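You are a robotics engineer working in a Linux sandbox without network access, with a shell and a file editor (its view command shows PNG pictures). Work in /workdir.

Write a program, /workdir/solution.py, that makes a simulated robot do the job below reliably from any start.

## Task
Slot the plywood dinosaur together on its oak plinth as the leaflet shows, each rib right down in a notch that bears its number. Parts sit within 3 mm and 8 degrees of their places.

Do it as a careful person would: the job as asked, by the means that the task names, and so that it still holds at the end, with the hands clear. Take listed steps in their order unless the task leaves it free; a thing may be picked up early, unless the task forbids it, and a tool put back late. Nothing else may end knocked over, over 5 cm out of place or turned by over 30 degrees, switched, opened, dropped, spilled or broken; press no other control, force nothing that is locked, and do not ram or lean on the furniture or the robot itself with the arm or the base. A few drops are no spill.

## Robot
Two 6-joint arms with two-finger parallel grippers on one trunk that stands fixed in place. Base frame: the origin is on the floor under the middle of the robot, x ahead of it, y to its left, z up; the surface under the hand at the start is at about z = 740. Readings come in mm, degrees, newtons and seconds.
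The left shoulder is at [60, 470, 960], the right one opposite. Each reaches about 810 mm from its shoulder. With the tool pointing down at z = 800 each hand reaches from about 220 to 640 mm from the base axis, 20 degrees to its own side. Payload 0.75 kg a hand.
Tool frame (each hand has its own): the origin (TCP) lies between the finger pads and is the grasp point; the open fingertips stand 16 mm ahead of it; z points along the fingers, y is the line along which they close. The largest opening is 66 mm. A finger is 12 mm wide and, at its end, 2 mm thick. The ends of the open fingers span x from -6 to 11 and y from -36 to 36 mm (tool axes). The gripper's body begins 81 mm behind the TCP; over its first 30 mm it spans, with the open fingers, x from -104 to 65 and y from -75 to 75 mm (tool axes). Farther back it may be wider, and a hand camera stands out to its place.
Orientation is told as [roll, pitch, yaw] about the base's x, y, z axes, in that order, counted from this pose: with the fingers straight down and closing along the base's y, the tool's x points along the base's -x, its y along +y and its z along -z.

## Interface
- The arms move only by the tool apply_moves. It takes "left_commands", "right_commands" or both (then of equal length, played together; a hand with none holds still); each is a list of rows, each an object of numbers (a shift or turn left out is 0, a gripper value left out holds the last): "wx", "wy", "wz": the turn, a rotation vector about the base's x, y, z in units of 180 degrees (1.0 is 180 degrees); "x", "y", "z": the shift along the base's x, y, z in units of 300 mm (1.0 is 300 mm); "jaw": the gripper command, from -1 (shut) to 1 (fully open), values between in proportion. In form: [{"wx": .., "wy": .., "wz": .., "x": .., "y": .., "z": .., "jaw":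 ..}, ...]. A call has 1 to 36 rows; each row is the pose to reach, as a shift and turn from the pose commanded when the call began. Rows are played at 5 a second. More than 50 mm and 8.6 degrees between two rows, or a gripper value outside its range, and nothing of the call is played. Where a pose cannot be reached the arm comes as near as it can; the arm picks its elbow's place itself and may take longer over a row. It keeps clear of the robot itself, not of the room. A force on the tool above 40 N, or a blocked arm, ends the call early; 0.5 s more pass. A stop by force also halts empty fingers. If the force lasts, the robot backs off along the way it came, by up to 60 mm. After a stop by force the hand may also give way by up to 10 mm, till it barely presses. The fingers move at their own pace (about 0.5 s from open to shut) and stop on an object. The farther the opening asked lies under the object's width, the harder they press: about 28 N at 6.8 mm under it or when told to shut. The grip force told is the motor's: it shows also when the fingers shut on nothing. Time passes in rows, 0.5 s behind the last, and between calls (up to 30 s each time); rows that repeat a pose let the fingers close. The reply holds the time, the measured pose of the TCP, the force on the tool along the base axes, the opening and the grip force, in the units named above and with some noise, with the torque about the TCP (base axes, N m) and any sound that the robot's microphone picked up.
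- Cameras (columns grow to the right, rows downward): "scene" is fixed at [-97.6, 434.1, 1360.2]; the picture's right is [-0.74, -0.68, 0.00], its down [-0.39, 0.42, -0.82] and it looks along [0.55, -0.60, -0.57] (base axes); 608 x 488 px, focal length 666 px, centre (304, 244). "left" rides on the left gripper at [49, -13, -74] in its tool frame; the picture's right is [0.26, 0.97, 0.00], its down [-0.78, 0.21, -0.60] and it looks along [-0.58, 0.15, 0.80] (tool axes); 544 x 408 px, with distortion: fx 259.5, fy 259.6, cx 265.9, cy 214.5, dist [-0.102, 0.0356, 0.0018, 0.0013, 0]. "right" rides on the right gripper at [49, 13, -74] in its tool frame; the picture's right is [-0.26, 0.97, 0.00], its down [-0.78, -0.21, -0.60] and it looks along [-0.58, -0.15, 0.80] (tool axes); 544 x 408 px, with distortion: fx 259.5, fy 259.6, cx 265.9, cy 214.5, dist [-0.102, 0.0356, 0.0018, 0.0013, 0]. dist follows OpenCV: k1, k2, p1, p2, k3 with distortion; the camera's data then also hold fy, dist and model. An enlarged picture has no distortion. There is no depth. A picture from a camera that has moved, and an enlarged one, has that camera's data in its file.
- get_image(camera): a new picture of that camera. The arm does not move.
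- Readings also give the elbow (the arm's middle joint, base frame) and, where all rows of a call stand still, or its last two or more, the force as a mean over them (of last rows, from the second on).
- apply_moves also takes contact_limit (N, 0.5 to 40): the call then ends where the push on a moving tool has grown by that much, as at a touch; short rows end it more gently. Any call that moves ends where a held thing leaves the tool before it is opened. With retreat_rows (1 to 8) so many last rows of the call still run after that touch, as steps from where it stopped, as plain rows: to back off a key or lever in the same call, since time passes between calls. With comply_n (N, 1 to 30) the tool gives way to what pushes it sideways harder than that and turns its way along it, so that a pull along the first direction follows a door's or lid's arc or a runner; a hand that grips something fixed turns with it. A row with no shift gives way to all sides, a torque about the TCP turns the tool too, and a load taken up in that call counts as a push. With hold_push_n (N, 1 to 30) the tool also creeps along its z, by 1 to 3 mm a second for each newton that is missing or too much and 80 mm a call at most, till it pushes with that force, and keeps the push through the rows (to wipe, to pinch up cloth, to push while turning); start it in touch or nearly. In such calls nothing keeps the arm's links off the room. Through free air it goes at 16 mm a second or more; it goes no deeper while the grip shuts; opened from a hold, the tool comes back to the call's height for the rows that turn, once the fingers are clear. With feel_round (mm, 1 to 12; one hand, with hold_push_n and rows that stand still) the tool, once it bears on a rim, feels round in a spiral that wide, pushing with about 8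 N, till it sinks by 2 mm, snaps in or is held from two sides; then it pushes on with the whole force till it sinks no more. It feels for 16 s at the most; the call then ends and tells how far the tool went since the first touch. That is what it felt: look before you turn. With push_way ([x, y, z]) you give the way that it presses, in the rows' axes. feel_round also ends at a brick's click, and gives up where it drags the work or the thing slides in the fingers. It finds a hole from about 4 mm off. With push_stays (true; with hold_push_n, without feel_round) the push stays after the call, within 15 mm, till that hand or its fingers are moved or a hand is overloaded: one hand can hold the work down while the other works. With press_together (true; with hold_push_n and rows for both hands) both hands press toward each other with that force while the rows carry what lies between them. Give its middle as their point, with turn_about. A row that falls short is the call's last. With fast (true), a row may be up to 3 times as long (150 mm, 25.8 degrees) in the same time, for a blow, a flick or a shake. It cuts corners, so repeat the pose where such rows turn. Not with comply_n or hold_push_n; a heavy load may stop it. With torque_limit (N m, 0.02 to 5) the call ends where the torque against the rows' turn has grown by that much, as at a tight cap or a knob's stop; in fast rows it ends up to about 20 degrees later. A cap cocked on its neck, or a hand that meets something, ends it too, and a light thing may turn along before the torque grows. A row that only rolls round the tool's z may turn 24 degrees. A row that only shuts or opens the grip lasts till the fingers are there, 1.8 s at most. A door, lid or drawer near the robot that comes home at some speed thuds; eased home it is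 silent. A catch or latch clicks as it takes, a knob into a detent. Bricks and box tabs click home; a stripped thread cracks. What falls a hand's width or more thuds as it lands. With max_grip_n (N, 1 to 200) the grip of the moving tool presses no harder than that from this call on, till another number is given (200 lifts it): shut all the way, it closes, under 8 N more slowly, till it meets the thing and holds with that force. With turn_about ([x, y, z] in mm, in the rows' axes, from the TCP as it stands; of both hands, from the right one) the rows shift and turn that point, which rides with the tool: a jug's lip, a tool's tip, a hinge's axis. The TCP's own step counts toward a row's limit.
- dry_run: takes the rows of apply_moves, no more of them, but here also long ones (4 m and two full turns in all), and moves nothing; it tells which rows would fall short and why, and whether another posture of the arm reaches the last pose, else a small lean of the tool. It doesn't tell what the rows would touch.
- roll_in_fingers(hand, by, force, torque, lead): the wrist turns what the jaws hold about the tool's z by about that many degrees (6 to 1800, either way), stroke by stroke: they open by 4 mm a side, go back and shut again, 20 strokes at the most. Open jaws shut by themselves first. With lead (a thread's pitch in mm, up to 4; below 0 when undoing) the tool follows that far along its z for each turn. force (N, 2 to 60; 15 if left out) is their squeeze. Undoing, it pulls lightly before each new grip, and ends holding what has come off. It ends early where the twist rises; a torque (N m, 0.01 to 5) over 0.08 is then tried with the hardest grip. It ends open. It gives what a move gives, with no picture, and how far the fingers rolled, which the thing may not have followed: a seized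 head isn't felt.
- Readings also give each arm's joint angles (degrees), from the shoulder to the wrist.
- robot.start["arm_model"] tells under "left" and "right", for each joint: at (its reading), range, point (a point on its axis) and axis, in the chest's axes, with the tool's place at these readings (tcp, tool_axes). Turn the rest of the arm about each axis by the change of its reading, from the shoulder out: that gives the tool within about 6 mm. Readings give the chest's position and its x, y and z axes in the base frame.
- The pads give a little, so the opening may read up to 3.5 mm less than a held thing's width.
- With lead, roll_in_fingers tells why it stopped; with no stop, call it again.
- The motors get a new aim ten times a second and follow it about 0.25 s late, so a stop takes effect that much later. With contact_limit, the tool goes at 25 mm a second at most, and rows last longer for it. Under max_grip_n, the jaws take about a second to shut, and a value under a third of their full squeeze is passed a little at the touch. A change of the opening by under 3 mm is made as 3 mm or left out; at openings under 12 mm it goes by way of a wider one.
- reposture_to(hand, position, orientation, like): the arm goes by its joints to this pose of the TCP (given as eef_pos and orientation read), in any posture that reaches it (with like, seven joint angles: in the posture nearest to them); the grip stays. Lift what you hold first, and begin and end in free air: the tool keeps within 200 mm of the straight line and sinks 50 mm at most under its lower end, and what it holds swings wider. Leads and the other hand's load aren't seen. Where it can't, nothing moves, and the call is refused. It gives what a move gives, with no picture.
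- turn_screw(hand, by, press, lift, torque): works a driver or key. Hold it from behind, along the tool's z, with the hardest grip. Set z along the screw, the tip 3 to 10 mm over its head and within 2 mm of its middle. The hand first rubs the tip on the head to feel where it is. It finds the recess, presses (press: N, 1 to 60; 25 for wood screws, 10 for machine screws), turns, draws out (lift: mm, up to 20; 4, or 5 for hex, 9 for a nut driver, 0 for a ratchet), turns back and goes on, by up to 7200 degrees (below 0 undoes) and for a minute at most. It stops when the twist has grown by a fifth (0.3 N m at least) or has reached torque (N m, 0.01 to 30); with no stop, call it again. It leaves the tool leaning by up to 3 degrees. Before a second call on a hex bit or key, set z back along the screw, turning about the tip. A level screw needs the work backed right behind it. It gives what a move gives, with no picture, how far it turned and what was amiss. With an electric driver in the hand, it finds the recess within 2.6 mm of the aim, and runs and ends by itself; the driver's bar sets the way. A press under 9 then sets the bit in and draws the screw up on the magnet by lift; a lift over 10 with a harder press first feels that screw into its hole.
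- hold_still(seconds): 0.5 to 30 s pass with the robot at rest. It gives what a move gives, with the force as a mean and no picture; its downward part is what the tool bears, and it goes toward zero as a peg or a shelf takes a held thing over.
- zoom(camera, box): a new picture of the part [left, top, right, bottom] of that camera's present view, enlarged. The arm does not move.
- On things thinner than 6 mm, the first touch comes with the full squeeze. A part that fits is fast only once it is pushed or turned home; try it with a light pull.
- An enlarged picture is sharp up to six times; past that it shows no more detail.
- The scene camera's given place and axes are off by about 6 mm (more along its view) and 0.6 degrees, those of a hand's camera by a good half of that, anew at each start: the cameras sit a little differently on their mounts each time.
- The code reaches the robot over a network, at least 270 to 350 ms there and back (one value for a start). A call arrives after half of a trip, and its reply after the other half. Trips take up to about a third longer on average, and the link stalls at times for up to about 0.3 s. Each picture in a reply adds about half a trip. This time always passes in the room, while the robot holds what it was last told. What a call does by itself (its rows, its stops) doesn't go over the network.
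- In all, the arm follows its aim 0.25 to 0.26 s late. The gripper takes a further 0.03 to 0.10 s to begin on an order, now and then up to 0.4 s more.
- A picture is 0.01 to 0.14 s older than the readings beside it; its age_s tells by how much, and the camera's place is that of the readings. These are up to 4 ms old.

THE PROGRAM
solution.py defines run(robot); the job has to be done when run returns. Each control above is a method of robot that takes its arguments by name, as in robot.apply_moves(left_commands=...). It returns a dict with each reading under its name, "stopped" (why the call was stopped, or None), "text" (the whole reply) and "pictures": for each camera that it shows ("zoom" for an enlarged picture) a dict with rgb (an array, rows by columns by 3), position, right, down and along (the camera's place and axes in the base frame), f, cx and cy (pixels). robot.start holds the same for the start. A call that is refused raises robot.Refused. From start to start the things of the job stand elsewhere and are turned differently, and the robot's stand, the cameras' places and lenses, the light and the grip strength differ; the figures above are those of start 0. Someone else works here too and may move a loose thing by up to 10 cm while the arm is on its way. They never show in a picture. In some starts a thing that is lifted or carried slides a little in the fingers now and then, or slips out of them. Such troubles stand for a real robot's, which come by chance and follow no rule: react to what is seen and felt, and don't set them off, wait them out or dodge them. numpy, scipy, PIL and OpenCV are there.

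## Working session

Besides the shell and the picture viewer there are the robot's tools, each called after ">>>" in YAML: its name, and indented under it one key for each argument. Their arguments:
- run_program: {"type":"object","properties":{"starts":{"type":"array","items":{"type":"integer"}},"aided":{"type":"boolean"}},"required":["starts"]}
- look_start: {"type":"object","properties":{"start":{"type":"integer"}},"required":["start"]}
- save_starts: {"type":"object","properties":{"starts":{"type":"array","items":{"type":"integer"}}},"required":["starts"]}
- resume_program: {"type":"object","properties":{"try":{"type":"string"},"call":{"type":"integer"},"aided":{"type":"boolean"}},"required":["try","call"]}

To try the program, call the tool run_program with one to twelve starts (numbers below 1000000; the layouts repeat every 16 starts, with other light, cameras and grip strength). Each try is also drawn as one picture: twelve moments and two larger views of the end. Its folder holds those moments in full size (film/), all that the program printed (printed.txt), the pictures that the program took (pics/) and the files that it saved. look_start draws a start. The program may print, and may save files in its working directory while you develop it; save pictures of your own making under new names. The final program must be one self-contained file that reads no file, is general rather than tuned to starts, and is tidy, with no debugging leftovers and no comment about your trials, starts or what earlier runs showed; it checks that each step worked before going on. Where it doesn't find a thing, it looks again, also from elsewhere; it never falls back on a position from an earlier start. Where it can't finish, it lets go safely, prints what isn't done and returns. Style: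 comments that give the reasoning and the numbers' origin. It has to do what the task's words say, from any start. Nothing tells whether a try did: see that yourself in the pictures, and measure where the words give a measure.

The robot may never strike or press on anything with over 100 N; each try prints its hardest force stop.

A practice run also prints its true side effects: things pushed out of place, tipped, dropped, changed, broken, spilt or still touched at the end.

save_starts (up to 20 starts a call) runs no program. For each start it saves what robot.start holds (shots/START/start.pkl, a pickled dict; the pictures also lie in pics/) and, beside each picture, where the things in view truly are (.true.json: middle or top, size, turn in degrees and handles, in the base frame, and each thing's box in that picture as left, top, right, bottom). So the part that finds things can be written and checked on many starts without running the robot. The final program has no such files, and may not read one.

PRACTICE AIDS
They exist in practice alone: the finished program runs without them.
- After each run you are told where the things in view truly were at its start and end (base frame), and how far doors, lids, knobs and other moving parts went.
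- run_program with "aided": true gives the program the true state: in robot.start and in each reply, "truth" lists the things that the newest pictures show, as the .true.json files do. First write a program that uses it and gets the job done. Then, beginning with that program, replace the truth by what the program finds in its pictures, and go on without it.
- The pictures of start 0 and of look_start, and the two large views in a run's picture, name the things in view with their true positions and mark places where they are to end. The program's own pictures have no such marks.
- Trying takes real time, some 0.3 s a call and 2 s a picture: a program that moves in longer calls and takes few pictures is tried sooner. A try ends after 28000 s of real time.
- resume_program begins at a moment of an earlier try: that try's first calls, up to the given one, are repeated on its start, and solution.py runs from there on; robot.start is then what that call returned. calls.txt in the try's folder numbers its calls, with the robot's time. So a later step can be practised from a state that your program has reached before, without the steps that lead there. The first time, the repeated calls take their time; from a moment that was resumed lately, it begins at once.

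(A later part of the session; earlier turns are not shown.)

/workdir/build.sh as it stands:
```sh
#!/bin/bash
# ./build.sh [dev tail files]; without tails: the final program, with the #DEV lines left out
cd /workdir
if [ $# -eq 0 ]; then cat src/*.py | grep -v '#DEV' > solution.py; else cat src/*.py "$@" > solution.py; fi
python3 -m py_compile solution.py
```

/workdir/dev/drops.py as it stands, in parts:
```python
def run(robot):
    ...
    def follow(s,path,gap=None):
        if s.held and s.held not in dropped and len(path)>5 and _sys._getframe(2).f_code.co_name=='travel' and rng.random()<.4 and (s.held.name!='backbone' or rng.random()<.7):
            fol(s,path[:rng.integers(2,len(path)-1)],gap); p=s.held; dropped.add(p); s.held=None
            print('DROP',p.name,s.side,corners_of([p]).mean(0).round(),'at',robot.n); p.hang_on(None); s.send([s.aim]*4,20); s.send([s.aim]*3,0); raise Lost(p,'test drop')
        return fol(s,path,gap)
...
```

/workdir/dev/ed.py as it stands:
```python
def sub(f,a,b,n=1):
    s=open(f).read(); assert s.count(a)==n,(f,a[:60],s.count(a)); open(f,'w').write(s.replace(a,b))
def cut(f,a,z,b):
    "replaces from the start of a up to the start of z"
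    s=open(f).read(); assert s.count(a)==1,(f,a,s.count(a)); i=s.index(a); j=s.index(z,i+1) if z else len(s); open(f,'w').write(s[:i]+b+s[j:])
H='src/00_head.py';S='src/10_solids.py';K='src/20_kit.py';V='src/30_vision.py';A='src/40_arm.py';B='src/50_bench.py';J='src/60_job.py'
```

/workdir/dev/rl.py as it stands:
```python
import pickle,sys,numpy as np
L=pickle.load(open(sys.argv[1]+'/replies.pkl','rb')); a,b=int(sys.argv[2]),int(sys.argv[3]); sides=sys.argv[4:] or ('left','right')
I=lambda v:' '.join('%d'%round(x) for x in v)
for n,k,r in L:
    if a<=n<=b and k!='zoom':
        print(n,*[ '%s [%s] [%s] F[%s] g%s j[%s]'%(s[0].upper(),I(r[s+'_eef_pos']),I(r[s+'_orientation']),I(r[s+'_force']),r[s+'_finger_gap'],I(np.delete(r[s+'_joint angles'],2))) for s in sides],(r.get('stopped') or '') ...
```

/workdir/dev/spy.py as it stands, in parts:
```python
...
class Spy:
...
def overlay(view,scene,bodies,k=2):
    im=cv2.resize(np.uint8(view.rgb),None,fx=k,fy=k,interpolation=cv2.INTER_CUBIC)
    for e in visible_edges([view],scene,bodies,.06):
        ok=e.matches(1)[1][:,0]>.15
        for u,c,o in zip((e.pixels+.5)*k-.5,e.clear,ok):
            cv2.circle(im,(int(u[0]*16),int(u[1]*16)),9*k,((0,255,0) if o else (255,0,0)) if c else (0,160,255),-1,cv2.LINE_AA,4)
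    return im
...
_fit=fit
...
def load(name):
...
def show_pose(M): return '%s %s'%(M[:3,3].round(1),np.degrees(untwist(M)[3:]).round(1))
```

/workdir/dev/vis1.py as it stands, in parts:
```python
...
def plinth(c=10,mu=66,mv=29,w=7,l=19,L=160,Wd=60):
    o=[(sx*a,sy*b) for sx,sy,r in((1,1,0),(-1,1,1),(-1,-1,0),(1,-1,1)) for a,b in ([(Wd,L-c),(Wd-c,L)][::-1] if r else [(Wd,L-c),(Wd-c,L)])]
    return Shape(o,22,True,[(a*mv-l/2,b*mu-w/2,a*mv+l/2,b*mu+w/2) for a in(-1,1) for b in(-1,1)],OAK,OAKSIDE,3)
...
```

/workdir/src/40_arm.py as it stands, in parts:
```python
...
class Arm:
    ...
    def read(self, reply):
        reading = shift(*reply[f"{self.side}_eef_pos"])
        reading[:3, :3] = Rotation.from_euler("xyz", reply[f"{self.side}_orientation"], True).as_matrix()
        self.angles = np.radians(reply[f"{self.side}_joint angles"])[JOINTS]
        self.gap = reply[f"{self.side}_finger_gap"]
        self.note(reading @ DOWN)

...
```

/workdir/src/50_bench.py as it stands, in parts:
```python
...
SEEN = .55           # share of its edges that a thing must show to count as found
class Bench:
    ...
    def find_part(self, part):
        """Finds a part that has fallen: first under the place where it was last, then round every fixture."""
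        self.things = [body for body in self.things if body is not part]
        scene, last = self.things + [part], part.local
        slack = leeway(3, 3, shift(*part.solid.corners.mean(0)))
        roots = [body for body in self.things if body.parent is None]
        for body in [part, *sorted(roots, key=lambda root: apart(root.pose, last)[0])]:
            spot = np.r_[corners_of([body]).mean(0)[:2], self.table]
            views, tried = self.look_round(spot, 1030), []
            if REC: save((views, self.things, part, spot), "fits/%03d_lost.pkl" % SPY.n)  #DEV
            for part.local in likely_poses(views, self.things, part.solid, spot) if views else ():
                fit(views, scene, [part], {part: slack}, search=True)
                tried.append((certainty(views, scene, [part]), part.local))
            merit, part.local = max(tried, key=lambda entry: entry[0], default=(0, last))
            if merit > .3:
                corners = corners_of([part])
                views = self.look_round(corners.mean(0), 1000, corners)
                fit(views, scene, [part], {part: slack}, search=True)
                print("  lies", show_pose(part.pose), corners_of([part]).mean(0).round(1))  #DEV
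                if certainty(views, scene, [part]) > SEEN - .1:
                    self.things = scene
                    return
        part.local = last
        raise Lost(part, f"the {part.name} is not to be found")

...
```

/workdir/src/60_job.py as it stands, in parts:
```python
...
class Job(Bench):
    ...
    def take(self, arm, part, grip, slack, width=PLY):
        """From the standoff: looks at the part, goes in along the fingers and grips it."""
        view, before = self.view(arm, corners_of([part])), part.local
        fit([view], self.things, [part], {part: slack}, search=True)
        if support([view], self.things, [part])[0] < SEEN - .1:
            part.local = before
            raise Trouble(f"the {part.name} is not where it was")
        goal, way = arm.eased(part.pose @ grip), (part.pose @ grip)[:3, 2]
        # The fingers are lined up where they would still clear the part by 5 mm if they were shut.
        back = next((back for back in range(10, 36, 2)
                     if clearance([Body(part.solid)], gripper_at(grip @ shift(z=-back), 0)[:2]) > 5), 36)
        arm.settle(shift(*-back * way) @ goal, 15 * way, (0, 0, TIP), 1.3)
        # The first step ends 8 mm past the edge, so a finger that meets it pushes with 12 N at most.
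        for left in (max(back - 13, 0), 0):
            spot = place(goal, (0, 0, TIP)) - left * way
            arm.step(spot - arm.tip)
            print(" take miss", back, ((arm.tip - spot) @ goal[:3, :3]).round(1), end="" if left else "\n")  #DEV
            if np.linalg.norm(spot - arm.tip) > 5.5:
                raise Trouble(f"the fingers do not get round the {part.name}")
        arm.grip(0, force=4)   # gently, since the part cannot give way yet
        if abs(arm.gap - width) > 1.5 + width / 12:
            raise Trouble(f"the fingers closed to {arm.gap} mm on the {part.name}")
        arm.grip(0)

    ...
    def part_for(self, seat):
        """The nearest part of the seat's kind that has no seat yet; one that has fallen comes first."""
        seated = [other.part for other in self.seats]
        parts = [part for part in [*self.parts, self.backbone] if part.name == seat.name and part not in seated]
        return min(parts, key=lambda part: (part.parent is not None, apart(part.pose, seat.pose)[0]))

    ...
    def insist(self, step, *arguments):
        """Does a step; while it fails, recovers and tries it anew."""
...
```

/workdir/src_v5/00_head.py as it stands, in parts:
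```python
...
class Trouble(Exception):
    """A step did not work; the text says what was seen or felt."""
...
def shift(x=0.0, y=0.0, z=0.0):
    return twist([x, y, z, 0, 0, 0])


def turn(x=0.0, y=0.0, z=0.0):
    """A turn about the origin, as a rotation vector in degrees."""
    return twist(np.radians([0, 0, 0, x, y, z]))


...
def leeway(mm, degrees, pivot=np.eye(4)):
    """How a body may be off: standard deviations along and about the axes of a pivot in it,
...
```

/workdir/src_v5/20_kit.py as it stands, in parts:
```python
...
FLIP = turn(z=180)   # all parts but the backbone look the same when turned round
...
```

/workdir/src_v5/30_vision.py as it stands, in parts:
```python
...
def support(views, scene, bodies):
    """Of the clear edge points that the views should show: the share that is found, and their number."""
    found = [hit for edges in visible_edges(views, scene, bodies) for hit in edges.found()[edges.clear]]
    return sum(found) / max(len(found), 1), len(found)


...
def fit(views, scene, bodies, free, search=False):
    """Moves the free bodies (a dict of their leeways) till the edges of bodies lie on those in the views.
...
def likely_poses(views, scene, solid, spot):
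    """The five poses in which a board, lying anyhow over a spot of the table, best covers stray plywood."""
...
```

View /tmp/o.jpg

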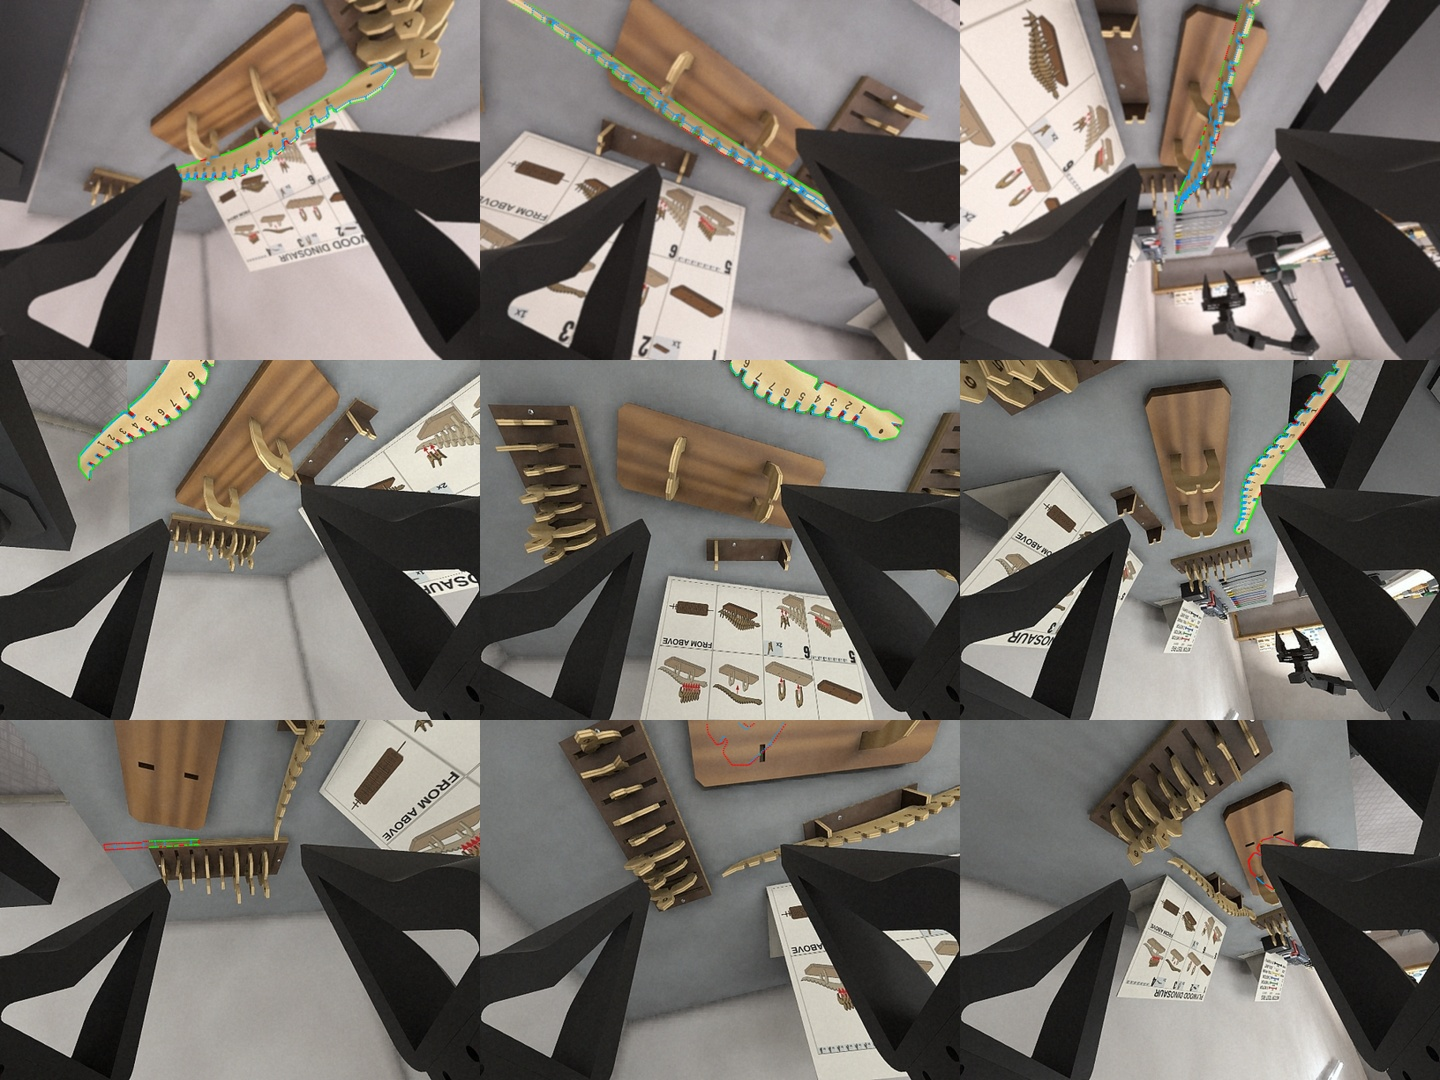

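```bash
cd /workdir; cat > /tmp/e.py <<'E'
exec(open('/workdir/dev/ed.py').read())
sub(B,'''            for part.local in likely_poses(views, self.things, part.solid, spot) if views else ():
''','''            poses = likely_poses(views, self.things, part.solid, spot) if views else []
            for part.local in poses + [pose @ FLIP for pose in poses if part is self.backbone]:
''')
sub(J,'''        fit([view], self.things, [part], {part: slack}, search=True)
        if support([view], self.things, [part])[0] < SEEN - .1:
            part.local = before
            raise Trouble(f"the {part.name} is not where it was")
''','''        for widening in (1, 4):
            fit([view], self.things, [part], {part: slack * widening}, search=True)
            if support([view], self.things, [part])[0] > SEEN - .1:
                break
            part.local = before
        else:
            raise Trouble(f"the {part.name} is not where it was")
''')
s=open('dev/drops.py').read()
s=s.replace("_sys._getframe(2).f_code.co_name=='travel' and","_sys._getframe(2).f_code.co_name=='travel' and _sys._getframe(3).f_code.co_name!='put_down' and")
open('dev/drops.py','w').write(s)
E
python3 /tmp/e.py; grep -n -E '=== seat|saved|Setback|!!' runs/038_start120/log.txt | tail -22; tail -30 runs/038_start120/log.txt | cut -c1-200; cat dev/t15.py; tail -3 runs/038_start120/calls.txt; ls runs/038_start120
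```

```text
134:=== seat 4 rib 2
151:saved 5 at 357 t 802.0
152:=== seat 5 rib 3
171:saved 6 at 398 t 890.7
172:=== seat 6 rib 4
191:saved 7 at 438 t 977.2
192:=== seat 7 rib 5
208:saved 8 at 467 t 1040.8
209:=== seat 8 rib 6
228:saved 9 at 510 t 1137.8
229:=== seat 9 rib 7
245:saved 10 at 537 t 1195.9
246:=== seat 10 rib 1
261:   !! trouble at 565
266:   !! trouble at 572
271:   !! trouble at 578
276:   !! trouble at 586
281:   !! trouble at 592
286:   !! trouble at 598
293:   !! trouble at 604
299:   !! trouble at 610
302:    print('=== seat',k,seat.name); b.complete(seat); save(b,'s%d.pkl'%(k+1)); print('saved',k+1,'at',robot.n,'t',robot.t)
  fit178@598 check_model | plinth d=[-1.5  2.4 -0.8] [-0.1  0.3 -0.7] sup 0.56/257
  weakest 0.48
rib 1: the plinth is not where it was
   !! trouble at 598
  fit179@600 find S | plinth d=[ 5.1 -1.7  2.9] [0.1 1.  1.4] sup 0.59/1181
  fit180@604 check_model | plinth d=[-0.7  3.2 -1. ] [-0.1  0.3 -0.8] sup 0.62/260
  weakest 0.54
  fit181@604 check_seat | rib 1 d=[-0.3 -0.5 -0.1] [-0.4 -0.2 -0.7] sup 0.04/69 0.31/49
  fit182@604 check_seat S | rib 1 d=[ 1.1 -0.7  5.3] [-0.2 -5.8 -1.3] sup 0.21/70 0.38/50
rib 1: the rib 1 does not show in its seat
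   !! trouble at 604
  fit183@610 check_model | plinth d=[-0.5  0.3 -0.6] [-0.   0.1  0.1] sup 0.62/261
  weakest 0.55
  fit184@610 check_seat | rib 1 d=[-0.4 -0.5  0.2] [-0.6 -0.  -0.9] sup 0.03/66 0.28/54
  fit185@610 check_seat S | rib 1 d=[ 0.7 -0.5  6.4] [ 0.1 -5.  -0.9] sup 0.22/69 0.48/52
rib 1: the rib 1 does not show in its seat
   !! trouble at 610
Traceback (most recent call last):
  File "solution.py", line 1756, in run
    print('=== seat',k,seat.name); b.complete(seat); save(b,'s%d.pkl'%(k+1)); print('saved',k+1,'at',robot.n,'t',robot.t)
                                   ~~~~~~~~~~^^^^^^
  File "solution.py", line 1613, in complete
    raise trouble
  File "solution.py", line 1606, in complete
    return self.check_seat(seat, self.views_of([seat])) if seat.part else self.fill(seat)
           ~~~~~~~~~~~~~~~^^^^^^^^^^^^^^^^^^^^^^^^^^^^^
  File "solution.py", line 1499, in check_seat
    raise Trouble(f"the {part.name} does not show in its seat")
<run_path>.Trouble: the rib 1 does not show in its seat
TROUBLE seat 10: Trouble('the rib 1 does not show in its seat') at 614
def run(robot):
    global SPY,DRAW
    SPY=robot=Spy(robot); t=_tm.time()
    b=load('/workdir/runs/038_start120/s0.pkl'); L,R=b.left,b.right; b.screens=[]
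    for a in (L,R): a.read(robot.start)
    print([[round(between(g,h)) for h in seating_grips('leg frame')] for g in passing_grips('leg frame')])
    for seat in b.seats[:4]: b.insist(b.fill,seat)
612 1375.0 s zoom
613 1375.5 s zoom
614 1376.0 s zoom
calls.txt
fail.pkl
film
film.png
fits
log.txt
pics
printed.txt
replies.pkl
s0.pkl
s1.pkl
s10.pkl
s2.pkl
s3.pkl
s4.pkl
s5.pkl
s6.pkl
s7.pkl
s8.pkl
s9.pkl
solution.py
```

```bash
cd /workdir; sed -n 246,262p runs/038_start120/log.txt | cut -c1-200; cat > dev/t19.py <<'E'
def run(robot):
    global SPY,REC
    SPY=robot=Spy(robot); t=_tm.time(); REC=True
    b=load('/workdir/runs/038_start120/s10.pkl'); L,R=b.left,b.right; b.screens=[]; SPY.n=565
    for a in (L,R): a.read(robot.start); a.shut=False; a.aim=a.reading; a.dragged=np.zeros(6); a.sag=np.zeros(6)
    seat=b.seats[10]; part=b.part_for(seat); seat.part=part; part.parent,part.local=seat.parent,seat.local
    b.insist(b.fill,seat); print('ok at',robot.n)
    b.insist(b.fill,b.seats[11])
E
./build.sh dev/spy.py dev/t19.py
```

```text
=== seat 10 rib 1
 pick right 6 [ 454. -599.  745.]
  fit162@539 take S | rib 1 d=[ 0.3 -0.  -0.1] [ 0.1  0.  -0.2] sup 0.83/65
 2.9 1.6 take miss [ 0.7 -0.3 -1.6] [0.1 0.  0.1]
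  fit163@548 check_model | plinth d=[-0.5 -0.2 -0. ] [0.  0.  0.1] sup 0.79/542
  weakest 0.70
  fit164@551 inspect S | rib 1 d=[ 2.7 -0.1  0.1] [-0.  -0.1 -0. ] sup 0.99/108
  fit165@551 inspect | rib 1 d=[-0.4  0.5 -0.5] [0.4 0.1 0. ] |  d=[ 0.1 -0.6 -0.3] [0. 0. 0.] sup 0.98/188 0.97/152
  fit166@553 insert | rib 1 d=[-0.1  0.   0. ] [0.  0.  0.1] sup 0.89/75
  fit167@553 check_model | plinth d=[ 0.7 -0.6  0.8] [ 0.  -0.1  0.2] sup 0.86/152
  weakest 0.90
 0.6  [-0.8 -0.5 21.6]  [-1.5 -0.9 17.2]  [-1.9 -1.5 12.8]  [-1.5 -1.9 10.2]  [-1.1 -1.6  7.1]  [-0.5 -1.5  4.4]  [ 0.5 -1.5  1.9] debt 4.4 [ 0.8  0.2 -0.9]
  fit168@565 check_model | plinth d=[ 0.1  0.8 -0.8] [ 0.   0.2 -0. ] sup 0.24/312
  weakest 0.37
rib 1: the plinth is not where it was
   !! trouble at 565
  fit169@567 find S | plinth d=[ 6.6 -0.1  0.5] [-0.1  1.3  0.2] sup 0.61/1198
```

>>> resume_program:
  try: "038_start120"
  call: 565

```text
start 120: the program ran to its end; ended at 1725 s after 198 calls; force stops 0; side effects: none; picture: runs/049_start120/film.png
truly, at the start (base frame, mm): oak plinth middle [429.0, -284.0, 751.0], turned -71.0 degrees; leg frame middle [635.0, 55.0, 796.0], turned 0.0 degrees; leg frame middle [635.0, -595.0, 796.0], turned 0.0 degrees; dinosaur backbone middle [615.0, -279.0, 785.0], turned -90.0 degrees; size one rib middle [425.0, 55.0, 778.0], turned 0.0 degrees; size two rib middle [395.0, -595.0, 783.0], turned 0.0 degrees; size three rib middle [515.0, 55.0, 787.0], turned 0.0 degrees; size four rib middle [485.0, -595.0, 792.0], turned 0.0 degrees; size five rib middle [485.0, 55.0, 796.0], turned 0.0 degrees; size six rib middle [605.0, -595.0, 801.0], turned 0.0 degrees; size seven rib middle [575.0, 55.0, 805.0], turned 0.0 degrees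; size seven rib middle [545.0, -595.0, 805.0], turned 0.0 degrees; size six rib middle [605.0, 55.0, 801.0], turned 0.0 degrees; size five rib middle [575.0, -595.0, 796.0], turned 0.0 degrees; size four rib middle [545.0, 55.0, 792.0], turned 0.0 degrees; size three rib middle [515.0, -595.0, 787.0], turned 0.0 degrees
truly, at the end (base frame, mm): oak plinth middle [434.0, -292.0, 751.0], turned -72.0 degrees; leg frame middle [415.0, -229.0, 800.0], turned -72.0 degrees; leg frame middle [454.0, -355.0, 800.0], turned 108.0 degrees; dinosaur backbone middle [437.0, -301.0, 843.0], turned -73.0 degrees; size one rib middle [392.0, -155.0, 840.0], turned -73.0 degrees; size two rib middle [471.0, -407.0, 844.0], turned 108.0 degrees; size three rib middle [405.0, -197.0, 849.0], turned -72.0 degrees; size four rib middle [485.0, -595.0, 792.0], turned 0.0 degrees; size five rib middle [418.0, -239.0, 862.0], turned -72.0 degrees; size six rib middle [605.0, -595.0, 801.0], turned 0.0 degrees; size seven rib middle [575.0, 55.0, 805.0], turned 0.0 degrees; size seven rib middle [431.0, -281.0, 869.0], turned 108.0 degrees; size six rib middle [425.0, -260.0, 867.0], turned -73.0 degrees; size five rib middle [575.0, -595.0, 796.0], turned 0.0 degrees; size four rib middle [411.0, -218.0, 856.0], turned -73.0 degrees; size three rib middle [515.0, -595.0, 787.0], turned 0.0 degrees
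nspect S | rib 1 d=[-1.3  0.1  1.7] [-0.1  0.3 -0. ] sup 0.99/85
  fit38@682 inspect | rib 1 d=[-0.5  0.   0.9] [-0.3 -0.1  0.1] |  d=[ 0.7 -0.  -0. ] [0.  0.1 0. ] sup 0.99/160 0.86/161
 hand over 12
  fit39@687 take S | rib 1 d=[ 1.1  0.4 -1.9] [0.2 0.1 0. ] sup 0.96/75
 1.9 1.8 0.5 take miss 16 [1.  0.1 0.1] take miss 16 [ 0.2  0.3 -0.3]
 hand over 1
  fit40@701 take S | rib 1 d=[-1.2  0.3 -1.1] [-0.3  2.5  0. ] sup 1.00/70
 2.1 1.5 take miss 22 [-0.3  0.   1.2] take miss 22 [ 0.6 -0.2 -1. ]
  fit41@711 check_model | plinth d=[-0.8  0.9 -0.4] [-0.  -0.1 -0.3] sup 0.81/598
  weakest 0.72
  fit42@714 inspect S | rib 1 d=[-0.5  0.1  0. ] [ 0.  -0.3 -0. ] sup 0.98/89
  fit43@714 inspect | rib 1 d=[-0.1 -0.3 -0.3] [-0.3 -0.1 -0.2] |  d=[ 0.2 -0.2 -0.2] [-0.  0.  0.] sup 0.98/170 0.87/153
  fit44@716 insert | rib 1 d=[0. 0. 0.] [ 0.  -0.   0.1] sup 0.85/53
  fit45@716 check_model | plinth d=[ 0.5 -0.5  0.6] [-0.  -0.1  0.1] sup 0.87/245
  weakest 0.86
 1.3 0.9  [-0.1 -1.3 22. ]  [-0.6 -1.4 18.6]  [-0.1 -0.7 13.9]  [0.3 0.3 9.6]  [0.2 0.5 6.3]  [0.4 0.4 1.7]  [ 0.9  0.3 -0.7] debt -0.5 [ 0.1  0.  -0.1]
  fit46@729 check_model | plinth d=[ 0.1 -0.3 -0.6] [ 0.   0.1 -0. ] sup 0.88/288
  weakest 0.88
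  fit47@729 check_seat | rib 1 d=[ 0.  -0.  -0.2] [-0.2  0.3 -0.4] sup 0.98/54
  sits 0.3 mm 0.5 deg
ok at 729
 choose -0.9396926207859044 1 11 of 29
 pick right 6.0 [ 394. -598.  745.] [ 0.  0. 56.] [-177.3    0.    31.3]
  fit48@731 take S | rib 2 d=[0.3 0.  0. ] [-0. -0. -0.] sup 0.99/67
 1.8 take miss 22 [ 0.7 -0.5  0.7] take miss 22 [ 0.2 -0.6 -0.1]
  [-0.8 -1.1  3. ]  [-1.5 -0.6  7.4]  [-1.  -0.8  8.3]  [-1.5 -0.1 12.2]  [ 0.3 -0.5 13.7]  [-0.7 -0.2 16.1]
  fit49@744 check_model | plinth d=[-0.4  0.9 -0.1] [-0.  -0.  -0.2] sup 0.82/640
  weakest 0.76
  fit50@747 inspect S | rib 2 d=[-1.1  0.1 -0.9] [ 0.  -0.1 -0. ] sup 0.99/103
  fit51@747 inspect | rib 2 d=[ 0.4 -0.9  0. ] [-0.8 -0.1  0.1] |  d=[-0.  -0.4 -0.3] [-0.  0.  0.] sup 0.99/178 0.84/159
  fit52@749 insert | rib 2 d=[-0.  0. -0.] [-0.  0.  0.] sup 0.89/65
  fit53@749 check_model | plinth d=[ 0.1 -0.6  0.6] [ 0.  -0.1  0.1] sup 0.93/311
  weakest 0.92
 1.0 1.4 0.7  [ 0.1 -0.7 22.1]  [-0.3 -1.1 18.7]  [-0.2 -0.7 14.5]  [ 0.   0.6 10.6]  [-0.6  0.8  6.8]  [0.2 0.6 2.5]  [0.1 0.9 0.6] debt 0.9 [-0.1  0.2 -0.1]
  fit54@763 check_model | plinth d=[ 0.1  0.5 -0.7] [-0.   0.1  0.2] sup 0.90/379
  weakest 0.90
  fit55@763 check_seat | rib 2 d=[-0.1 -0.1 -0.1] [-0.3  0.2 -0. ] sup 1.00/61
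  sits 0.2 mm 0.3 deg
```

```bash
cd /workdir; cut -c1-190 runs/049_start120/printed.txt | head -75
```

```text
  fit1@569 check_model | plinth d=[ 1.3 -0.3  0.4] [-0.   0.1 -0.4] sup 0.19/266
  weakest 0.33
  fit2@569 check_model S | plinth d=[ 1.2 -0.1  0.6] [-0.1  0.   0.1] sup 0.58/267
  weakest 0.56
Setback: the backbone has tipped.
   !! trouble at 569
  fit3@572 take S | rib 7 d=[ 1.  -0.2  1.5] [-1.5 -0.6  1.3] sup 0.85/120
 2.5 0.7 take miss 22 [-0.6  0.1 -0.7] take miss 22 [ 0.6 -0.8 -0.3]
  fit4@585 check_model | plinth d=[-0.8 -2.   0.4] [ 0.  -0.1  0.4] sup 0.62/263
  weakest 0.53
  fit5@585 check_seat | rib 1 d=[ 0.1 -0.8  0.2] [-1.3 -0.2 -0.5] sup 0.03/71 0.22/51
  fit6@585 check_seat S | rib 1 d=[ 3.  -0.5  3.3] [ 4.  -8.8  0.9] sup 0.23/70 0.34/56
Setback: the rib 1 is not in its seat.
   !! trouble at 585
  fit7@593 find_part S | rib 1 d=[-1.9 -1.3 -4.7] [-0.1  3.1 -1.3] sup 0.76/49 0.77/31 0.71/28
  fit8@593 find_part S | rib 1 d=[-1.2 -3.3 -5.1] [-4.6  2.8 -0.8] sup 1.00/46 1.00/32 0.95/42
  fit9@599 find_part S | rib 1 d=[-0.1 -0.5 -0.8] [-0.9  1.1  0.4] sup 0.98/88 0.96/72 0.94/69
  lies [ 483.5 -420.9  818.7] [  53.1    6.4 -155.2] [ 470.1 -424.5  836.7]
 choose -0.9527639667797729 0 15 of 377
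 pick right 6.0 [ 484. -421.  819.] [ 0.  0. 47.] [  0. 160.   0.]
  fit10@602 take S | rib 1 d=[ 0.1 -0.3  0. ] [ 0.   0.  -0.3] sup 0.88/72
 1.4 0.7 take miss 22 [-1.1 -0.3 -0.5] take miss 22 [-2.6 -0.4  1.8]
  [-1.4  0.1  4. ]  [-1.5  0.2  7.3]  [0.1 0.3 9. ]  [-0.6  0.4 12.7]  [ 0.4  0.5 17. ]
  fit11@618 inspect S | rib 1 d=[ 1.9  0.1 -0.8] [ 0.  -1.9  0. ] sup 0.70/74
  fit12@618 inspect | rib 1 d=[ 0.3  0.2 -0.2] [ 0.4 -0.1  0.3] |  d=[ 0.2 -0.1 -0.2] [ 0.  0. -0.] sup 0.83/150 0.72/154
  fit13@618 inspect S | rib 1 d=[ 1.9  0.1 -0.8] [ 0.  -1.9  0. ] sup 0.70/74
  fit14@618 inspect | rib 1 d=[ 0.3  0.2 -0.2] [ 0.4 -0.1  0.3] |  d=[ 0.2 -0.1 -0.2] [ 0.  0. -0.] sup 0.84/150 0.72/154
  fit15@618 inspect S | rib 1 d=[ 1.9  0.1 -0.8] [ 0.  -1.9  0. ] sup 0.70/74
  fit16@618 inspect | rib 1 d=[ 0.3  0.2 -0.2] [ 0.4 -0.1  0.3] |  d=[ 0.2 -0.1 -0.2] [ 0.  0. -0.] sup 0.85/150 0.71/154
  fit17@618 inspect S | rib 1 d=[ 1.9  0.1 -0.8] [ 0.  -1.9  0. ] sup 0.70/74
  fit18@618 inspect | rib 1 d=[ 0.3  0.2 -0.2] [ 0.4 -0.1  0.3] |  d=[ 0.2 -0.1 -0.2] [ 0.  0. -0.] sup 0.83/150 0.72/154
  fit19@620 check_model | plinth d=[4.2 3.9 1.6] [-0.3  0.  -0.5] sup 0.64/535
  weakest 0.54
  fit20@623 inspect S | rib 1 d=[ 0.4 -0.1 -0.5] [-0. -0. -0.] sup 0.98/90
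  fit21@623 inspect | rib 1 d=[-0.3  0.   0.2] [-0.1 -0.  -0.2] |  d=[-0.1 -0.3 -0.3] [-0. -0.  0.] sup 0.98/167 0.89/153
  fit22@625 insert | rib 1 d=[ 0.  -0.  -0.1] [-0.  -0.   0.1] sup 0.93/54
  fit23@625 check_model | plinth d=[ 1.9 -1.  -0.6] [-0.2  0.   0.1] sup 0.39/240
  weakest 0.51
 5.3 1.7 1.6  [ 0.1 -0.1 21.2]  [-0.2  0.6 18.7]  [-0.2  0.4 15.4]  [-0.3  0.3 12.3]  [ 0.1 -0.5  8.5]  [ 1.1 -0.7  5.1]  [ 0.3 -1.3  1.5] debt 5.0 [-0.5 -0.8  0.5]
  fit24@639 check_model | plinth d=[ 1.4 -0.8  0.4] [-0.  -0.1 -0.4] sup 0.17/308
  weakest 0.21
  fit25@639 check_model S | plinth d=[ 1.6 -0.6  1.1] [ 0.2 -0.1 -1.1] sup 0.65/321
  weakest 0.55
  fit26@639 check_seat | rib 1 d=[ 0. -0.  0.] [ 0.1 -0.  -0. ] sup 0.00/55
  fit27@639 check_seat S | rib 1 d=[ 0.1  4.1 -2.1] [-5.7 -1.6  6.4] sup 0.18/39
Setback: the rib 1 does not show in its seat.
   !! trouble at 639
  fit28@645 check_model | plinth d=[ 1.3 -0.8 -0.3] [ 0.  -0.1  0.2] sup 0.57/270
  weakest 0.48
  fit29@645 check_model S | plinth d=[ 1.8 -0.2 -0.3] [ 0.   0.  -0.2] sup 0.56/269
  weakest 0.48
Setback: the plinth is not where it was.
   !! trouble at 645
  fit30@647 find S | plinth d=[ 5.2  1.1 -2.2] [ 0.1 -0.3 -0.2] sup 0.72/1189
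  fit31@651 check_model | plinth d=[ 1.2 -0.9  1.2] [ 0.  -0.2  0.3] sup 0.61/273
  weakest 0.55
  fit32@651 check_seat | rib 1 d=[ 0.  -0.2  0. ] [-1.  -0.1 -0.2] sup 0.00/70 0.10/52
  fit33@651 check_seat S | rib 1 d=[-0.5 -1.7 -6. ] [ 6.9 -3.   2.4] sup 0.00/70 0.17/41
Setback: the rib 1 is not in its seat.
   !! trouble at 651
  fit34@659 find_part S | rib 1 d=[-0.2 -0.1  2.2] [ 0.6  2.5 -0.2] sup 0.96/82 0.97/39 0.97/58
  fit35@665 find_part S | rib 1 d=[-0.4  0.   0.6] [ 0.2  0.9 -0.5] sup 0.98/113 0.95/77 0.88/104
  lies [ 529.7 -408.9  794.6] [-167.8  -25.6  -45.1] [ 540.6 -405.6  774.9]
 choose 9.003670285191765 46 9 of 377
 pick right 6.0 [ 530. -409.  795.] [17.5  0.   7.6] [  0. -35.   0.]
  fit36@668 take S | rib 1 d=[-0.4 -0.3  0.1] [-0.   0.2  0.1] sup 0.94/78
 2.3 1.5 0.7 take miss 14 [ 1.2  0.4 -0.8] take miss 14 [-0.5  0.3  1.4]
  [ 1.7 -1.1  6.5]  [ 2.1 -1.1 12.5]  [ 1.4 -1.3 17.9]
  fit37@682 inspect S | rib 1 d=[-1.3  0.1  1.7] [-0.1  0.3 -0. ] sup 0.99/85
  fit38@682 inspect | rib 1 d=[-0.5  0.   0.9] [-0.3 -0.1  0.1] |  d=[ 0.7 -0.  -0. ] [0.  0.1 0. ] sup 0.99/160 0.86/161
 hand over 12
  fit39@687 take S | rib 1 d=[ 1.1  0.4 -1.9] [0.2 0.1 0. ] sup 0.96/75
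 1.9 1.8 0.5 take miss 16 [1.  0.1 0.1] take miss 16 [ 0.2  0.3 -0.3]
 hand over 1
  fit40@701 take S | rib 1 d=[-1.2  0.3 -1.1] [-0.3  2.5  0. ] sup 1.00/70
```

View /workdir/runs/049_start120/film.png

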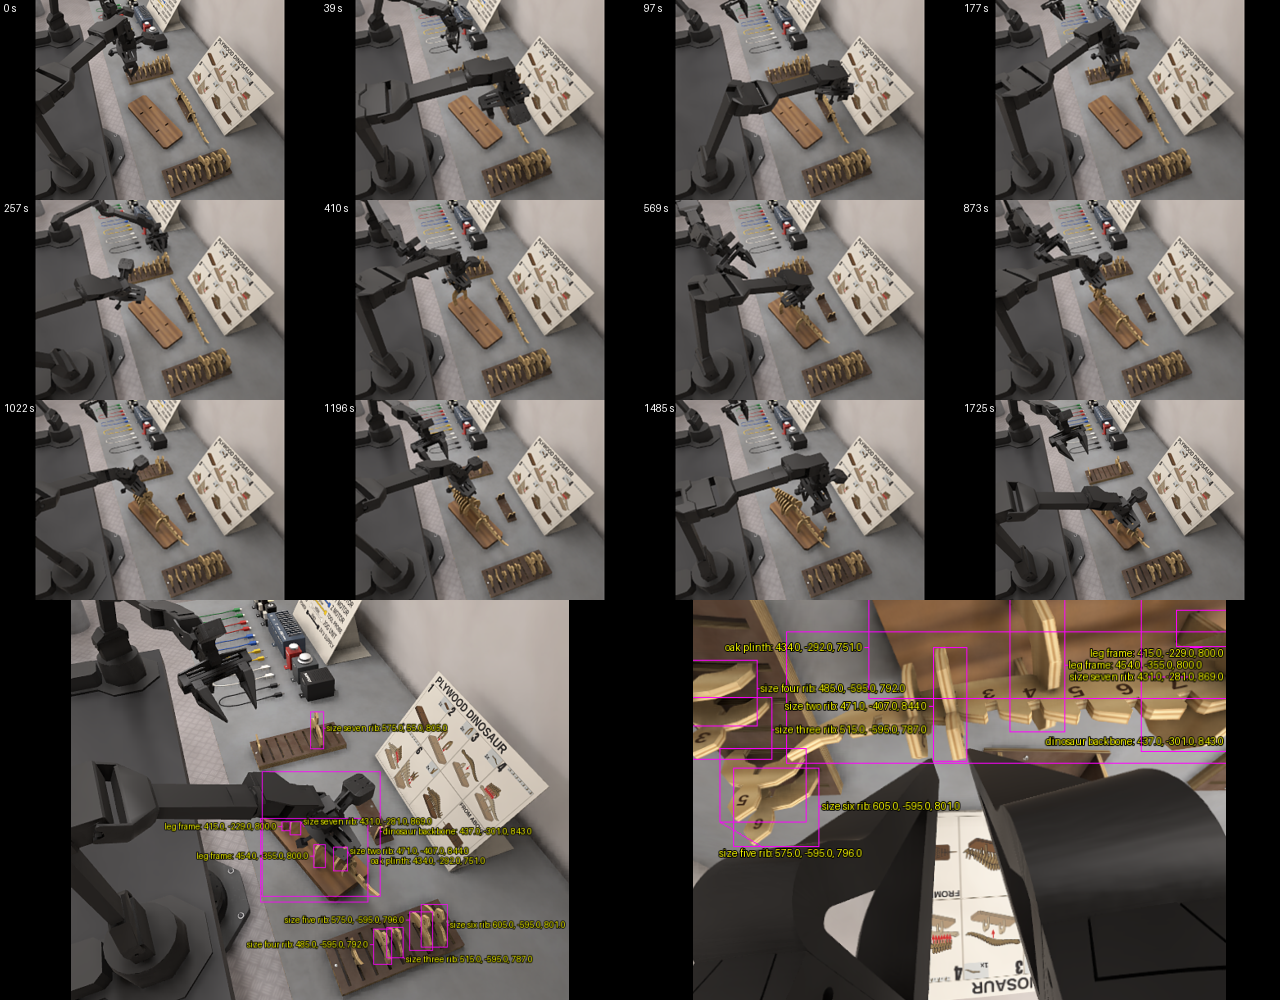

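```bash
cd /workdir; cat > dev/an25.py <<'E'
exec(open('/workdir/dev/off.py').read())
import sys,glob
ims=[]
for k in sys.argv[2:]:
    f=glob.glob(sys.argv[1]+'/fits/%03d_[cfv]*.pkl'%int(k))[0]
    views,scene,bodies,free,search=load(f); _fit(views,scene,bodies,free,search)
    print(k,[ (b.name[:3],show_pose(b.local)) for b in free])
    ims.append(cv2.resize(overlay(views[0],scene,bodies,2),(700,525),interpolation=cv2.INTER_AREA))
while len(ims)%2: ims.append(ims[0]*0)
cv2.imwrite('/tmp/o.jpg',np.vstack([np.hstack(ims[i:i+2]) for i in range(0,len(ims),2)])[...,::-1])
E
python3 dev/an25.py runs/049_start120 2 4 19 23; python3 - <<'E'
exec(open('/workdir/dev/off.py').read())
for k in (0,3,9,10):
    b=load('runs/038_start120/s%d.pkl'%k); print(k,show_pose(b.plinth.pose),[show_pose(r.pose) for r in b.racks.values()])
E
cat runs/038_*/log.txt runs/045*/log.txt 2>/dev/null | grep weakest | awk '{print $2}' | sort -n | uniq -c | head -32 | tr '\n' ' '
```

```text
2 [('pli', '[ 434.3 -289.   760.8] [ -0.2  -0.1 -71.7]'), ('leg', '[-65.5  -0.3 -12. ] [-0.1 -0.1 89.8]'), ('leg', '[ 66.5   0.1 -11.9] [ -0.2   0.1 -90.1]'), ('bac', '[-0.1 -0.1 42.9] [-0.   4.   0.1]')]
4 [('pli', '[ 431.2 -288.2  761.3] [ -0.2   0.  -71.8]'), ('leg', '[-65.5  -0.3 -12. ] [-0.1 -0.1 89.8]'), ('leg', '[ 66.4   0.1 -11.9] [ -0.3   0.1 -90.1]'), ('bac', '[-0. -0. 42.] [ 0. -0. -0.]')]
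19 [('pli', '[ 428.3 -287.8  761.6] [ -0.3  -0.1 -71.5]'), ('leg', '[-65.5  -0.3 -12. ] [-0.1 -0.1 89.8]'), ('leg', '[ 66.3   0.2 -11.9] [ -0.2   0.  -90. ]'), ('bac', '[-0.2 -0.1 42. ] [ 0.2 -0.1  0. ]')]
23 [('pli', '[ 434.3 -291.   763.3] [ -0.5   0.1 -71.9]'), ('leg', '[-65.5  -0.3 -12. ] [-0.1 -0.1 89.8]'), ('leg', '[ 66.7   0.2 -11.9] [ -1.6   1.4 -90. ]'), ('bac', '[-0.9  0.3 42.1] [-0.5 -0.2  0.2]')]
0 [ 430.7 -287.3  761.2] [  0.    0.  -71.7] ['[519.5  52.  757.2] [ 0.   0.  -0.5]', '[ 514.2 -599.   757.2] [ 0.   0.  -0.4]']
3 [ 431.  -287.3  761.4] [  0.   -0.1 -71.7] ['[519.5  52.  757.2] [ 0.   0.  -0.5]', '[ 514.2 -599.   757.2] [ 0.   0.  -0.4]']
9 [ 431.5 -286.8  760.6] [ -0.1  -0.1 -71.7] ['[519.5  52.  757.2] [ 0.   0.  -0.5]', '[ 514.2 -599.   757.2] [ 0.   0.  -0.4]']
10 [ 431.2 -287.1  760.7] [ -0.2  -0.1 -71.8] ['[519.5  52.  757.2] [ 0.   0.  -0.5]', '[ 514.2 -599.   757.2] [ 0.   0.  -0.4]']
      1 0.36       1 0.37       1 0.45       1 0.46       1 0.47       3 0.48       1 0.50       1 0.52       1 0.53       1 0.54       2 0.55       1 0.56       2 0.57       3 0.58       3 0.61       1 0.63       1 0.64       3 0.65       2 0.66       1 0.67       3 0.68       5 0.69       6 0.70       4 0.71       1 0.72       7 0.73      14 0.74      13 0.75       8 0.76      19 0.77      23 0.78      19 0.79 
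```

View /tmp/o.jpg

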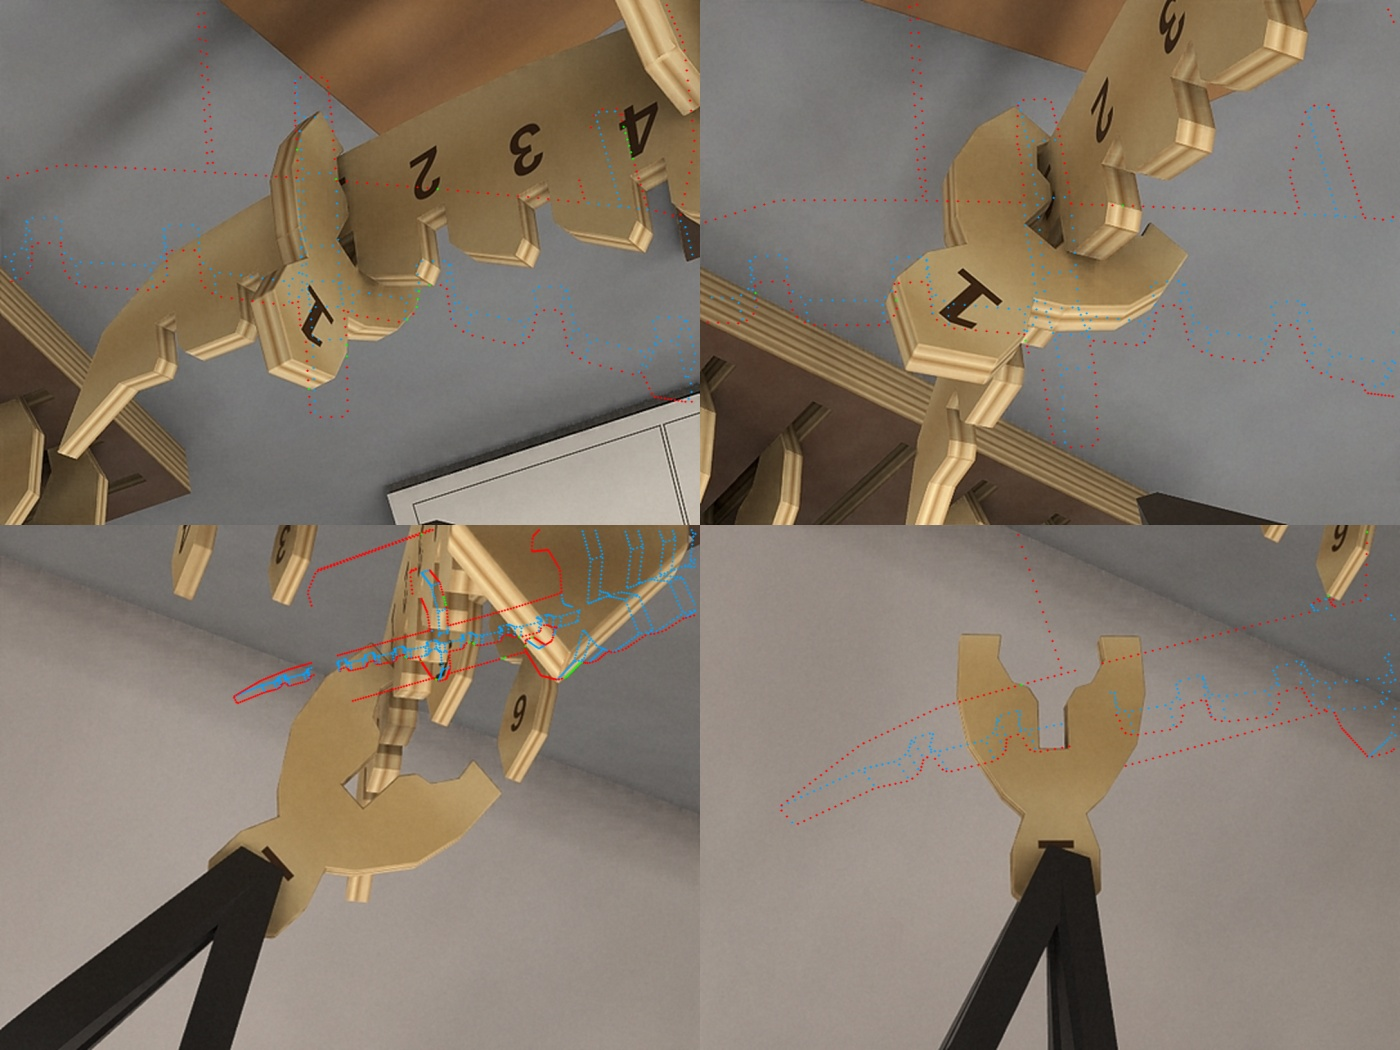

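```bash
cd /workdir; ls runs/049_start120/pics | head -4; ls runs/038_start120/fits | tail -24 | tr '\n' ' '; cat > dev/an26.py <<'E'
exec(open('/workdir/dev/off.py').read())
import sys,glob
ims=[]
for k in (163,167,168,169):
    f=glob.glob('runs/038_start120/fits/%03d_[cf]*.pkl'%k)[0]
    views,scene,bodies,free,search=load(f); pl=bodies[0] if bodies[0].name=='plinth' else [b for b in bodies if b.name=='plinth'][0]
    legs=[b for b in bodies if b.name=='leg frame']
    pl.local=shift(431.2,-287.1,760.7)@turn(z=-71.8)
    _fit(views,scene,[pl]+legs,{pl:leeway((6,6,.5),(.1,.1,1))},True)
    print(k,show_pose(pl.local),support(views,scene,[pl]+legs),support(views,scene,bodies))
    ims.append(cv2.resize(overlay(views[0],scene,bodies,2),(700,525),interpolation=cv2.INTER_AREA))
cv2.imwrite('/tmp/o.jpg',np.vstack([np.hstack(ims[i:i+2]) for i in range(0,len(ims),2)])[...,::-1])
E
python3 dev/an26.py; python3 dev/rl.py runs/038_start120 551 565 right
```

```text
620_zoom.json
620_zoom.png
623_zoom.json
623_zoom.png
162_take.pkl 163_check_model.pkl 164_inspect.pkl 165_inspect.pkl 166_insert.pkl 167_check_model.pkl 168_check_model.pkl 169_find.pkl 170_check_model.pkl 171_find.pkl 172_check_model.pkl 173_find.pkl 174_check_model.pkl 175_find.pkl 176_check_model.pkl 177_find.pkl 178_check_model.pkl 179_find.pkl 180_check_model.pkl 181_check_seat.pkl 182_check_seat.pkl 183_check_model.pkl 184_check_seat.pkl 185_check_seat.pkl 163 [ 431.  -286.6  760.7] [ -0.    0.  -71.7] (np.float64(0.7898089171974523), 157) (np.float64(0.7888888888888889), 540)
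167 [ 432.1 -285.5  760.7] [ -0.   -0.  -71.7] (np.float64(0.9090909090909091), 11) (np.float64(0.46357615894039733), 151)
168 [ 432.1 -287.   760.5] [  0.    0.  -71.8] (np.float64(0.6585365853658537), 82) (np.float64(0.2108626198083067), 313)
169 [ 431.6 -289.1  760.9] [  0.1   0.  -71.8] (np.float64(0.8524173027989822), 393) (np.float64(0.4930725346373268), 1227)
552  R [469 -413 924] [2 -46 20] F[2 0 2] g5.4 j[0 -2 133 72 17 -86]  
554  R [469 -417 911] [2 -46 18] F[1 0 2] g5.4 j[0 0 134 85 15 -98]  
555  R [472 -416 898] [2 -46 19] F[0 -1 1] g5.4 j[0 3 134 94 16 -107]  
556  R [471 -417 894] [2 -46 19] F[1 -1 1] g5.4 j[0 3 135 96 16 -110]  
557  R [471 -417 890] [2 -46 19] F[0 1 2] g5.4 j[0 4 135 100 16 -113]  
558  R [472 -418 886] [2 -46 19] F[1 0 2] g5.4 j[0 5 135 102 16 -116]  
559  R [472 -418 884] [2 -46 18] F[2 1 4] g5.4 j[0 5 135 106 16 -120]  
560  R [473 -418 881] [2 -46 18] F[1 0 5] g5.4 j[0 6 135 109 16 -123]  
561  R [474 -418 878] [2 -46 18] F[1 -1 8] g5.4 j[0 6 135 112 16 -125]  
562  R [475 -419 876] [3 -47 17] F[1 0 8] g5.8 j[0 7 135 114 17 -128]  
563  R [474 -418 876] [4 -47 16] F[-2 -1 0] g12.8 j[0 7 135 114 17 -126]  
564  R [441 -427 902] [4 -45 16] F[6 2 -3] g12.8 j[-2 -3 140 90 17 -103]  
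```

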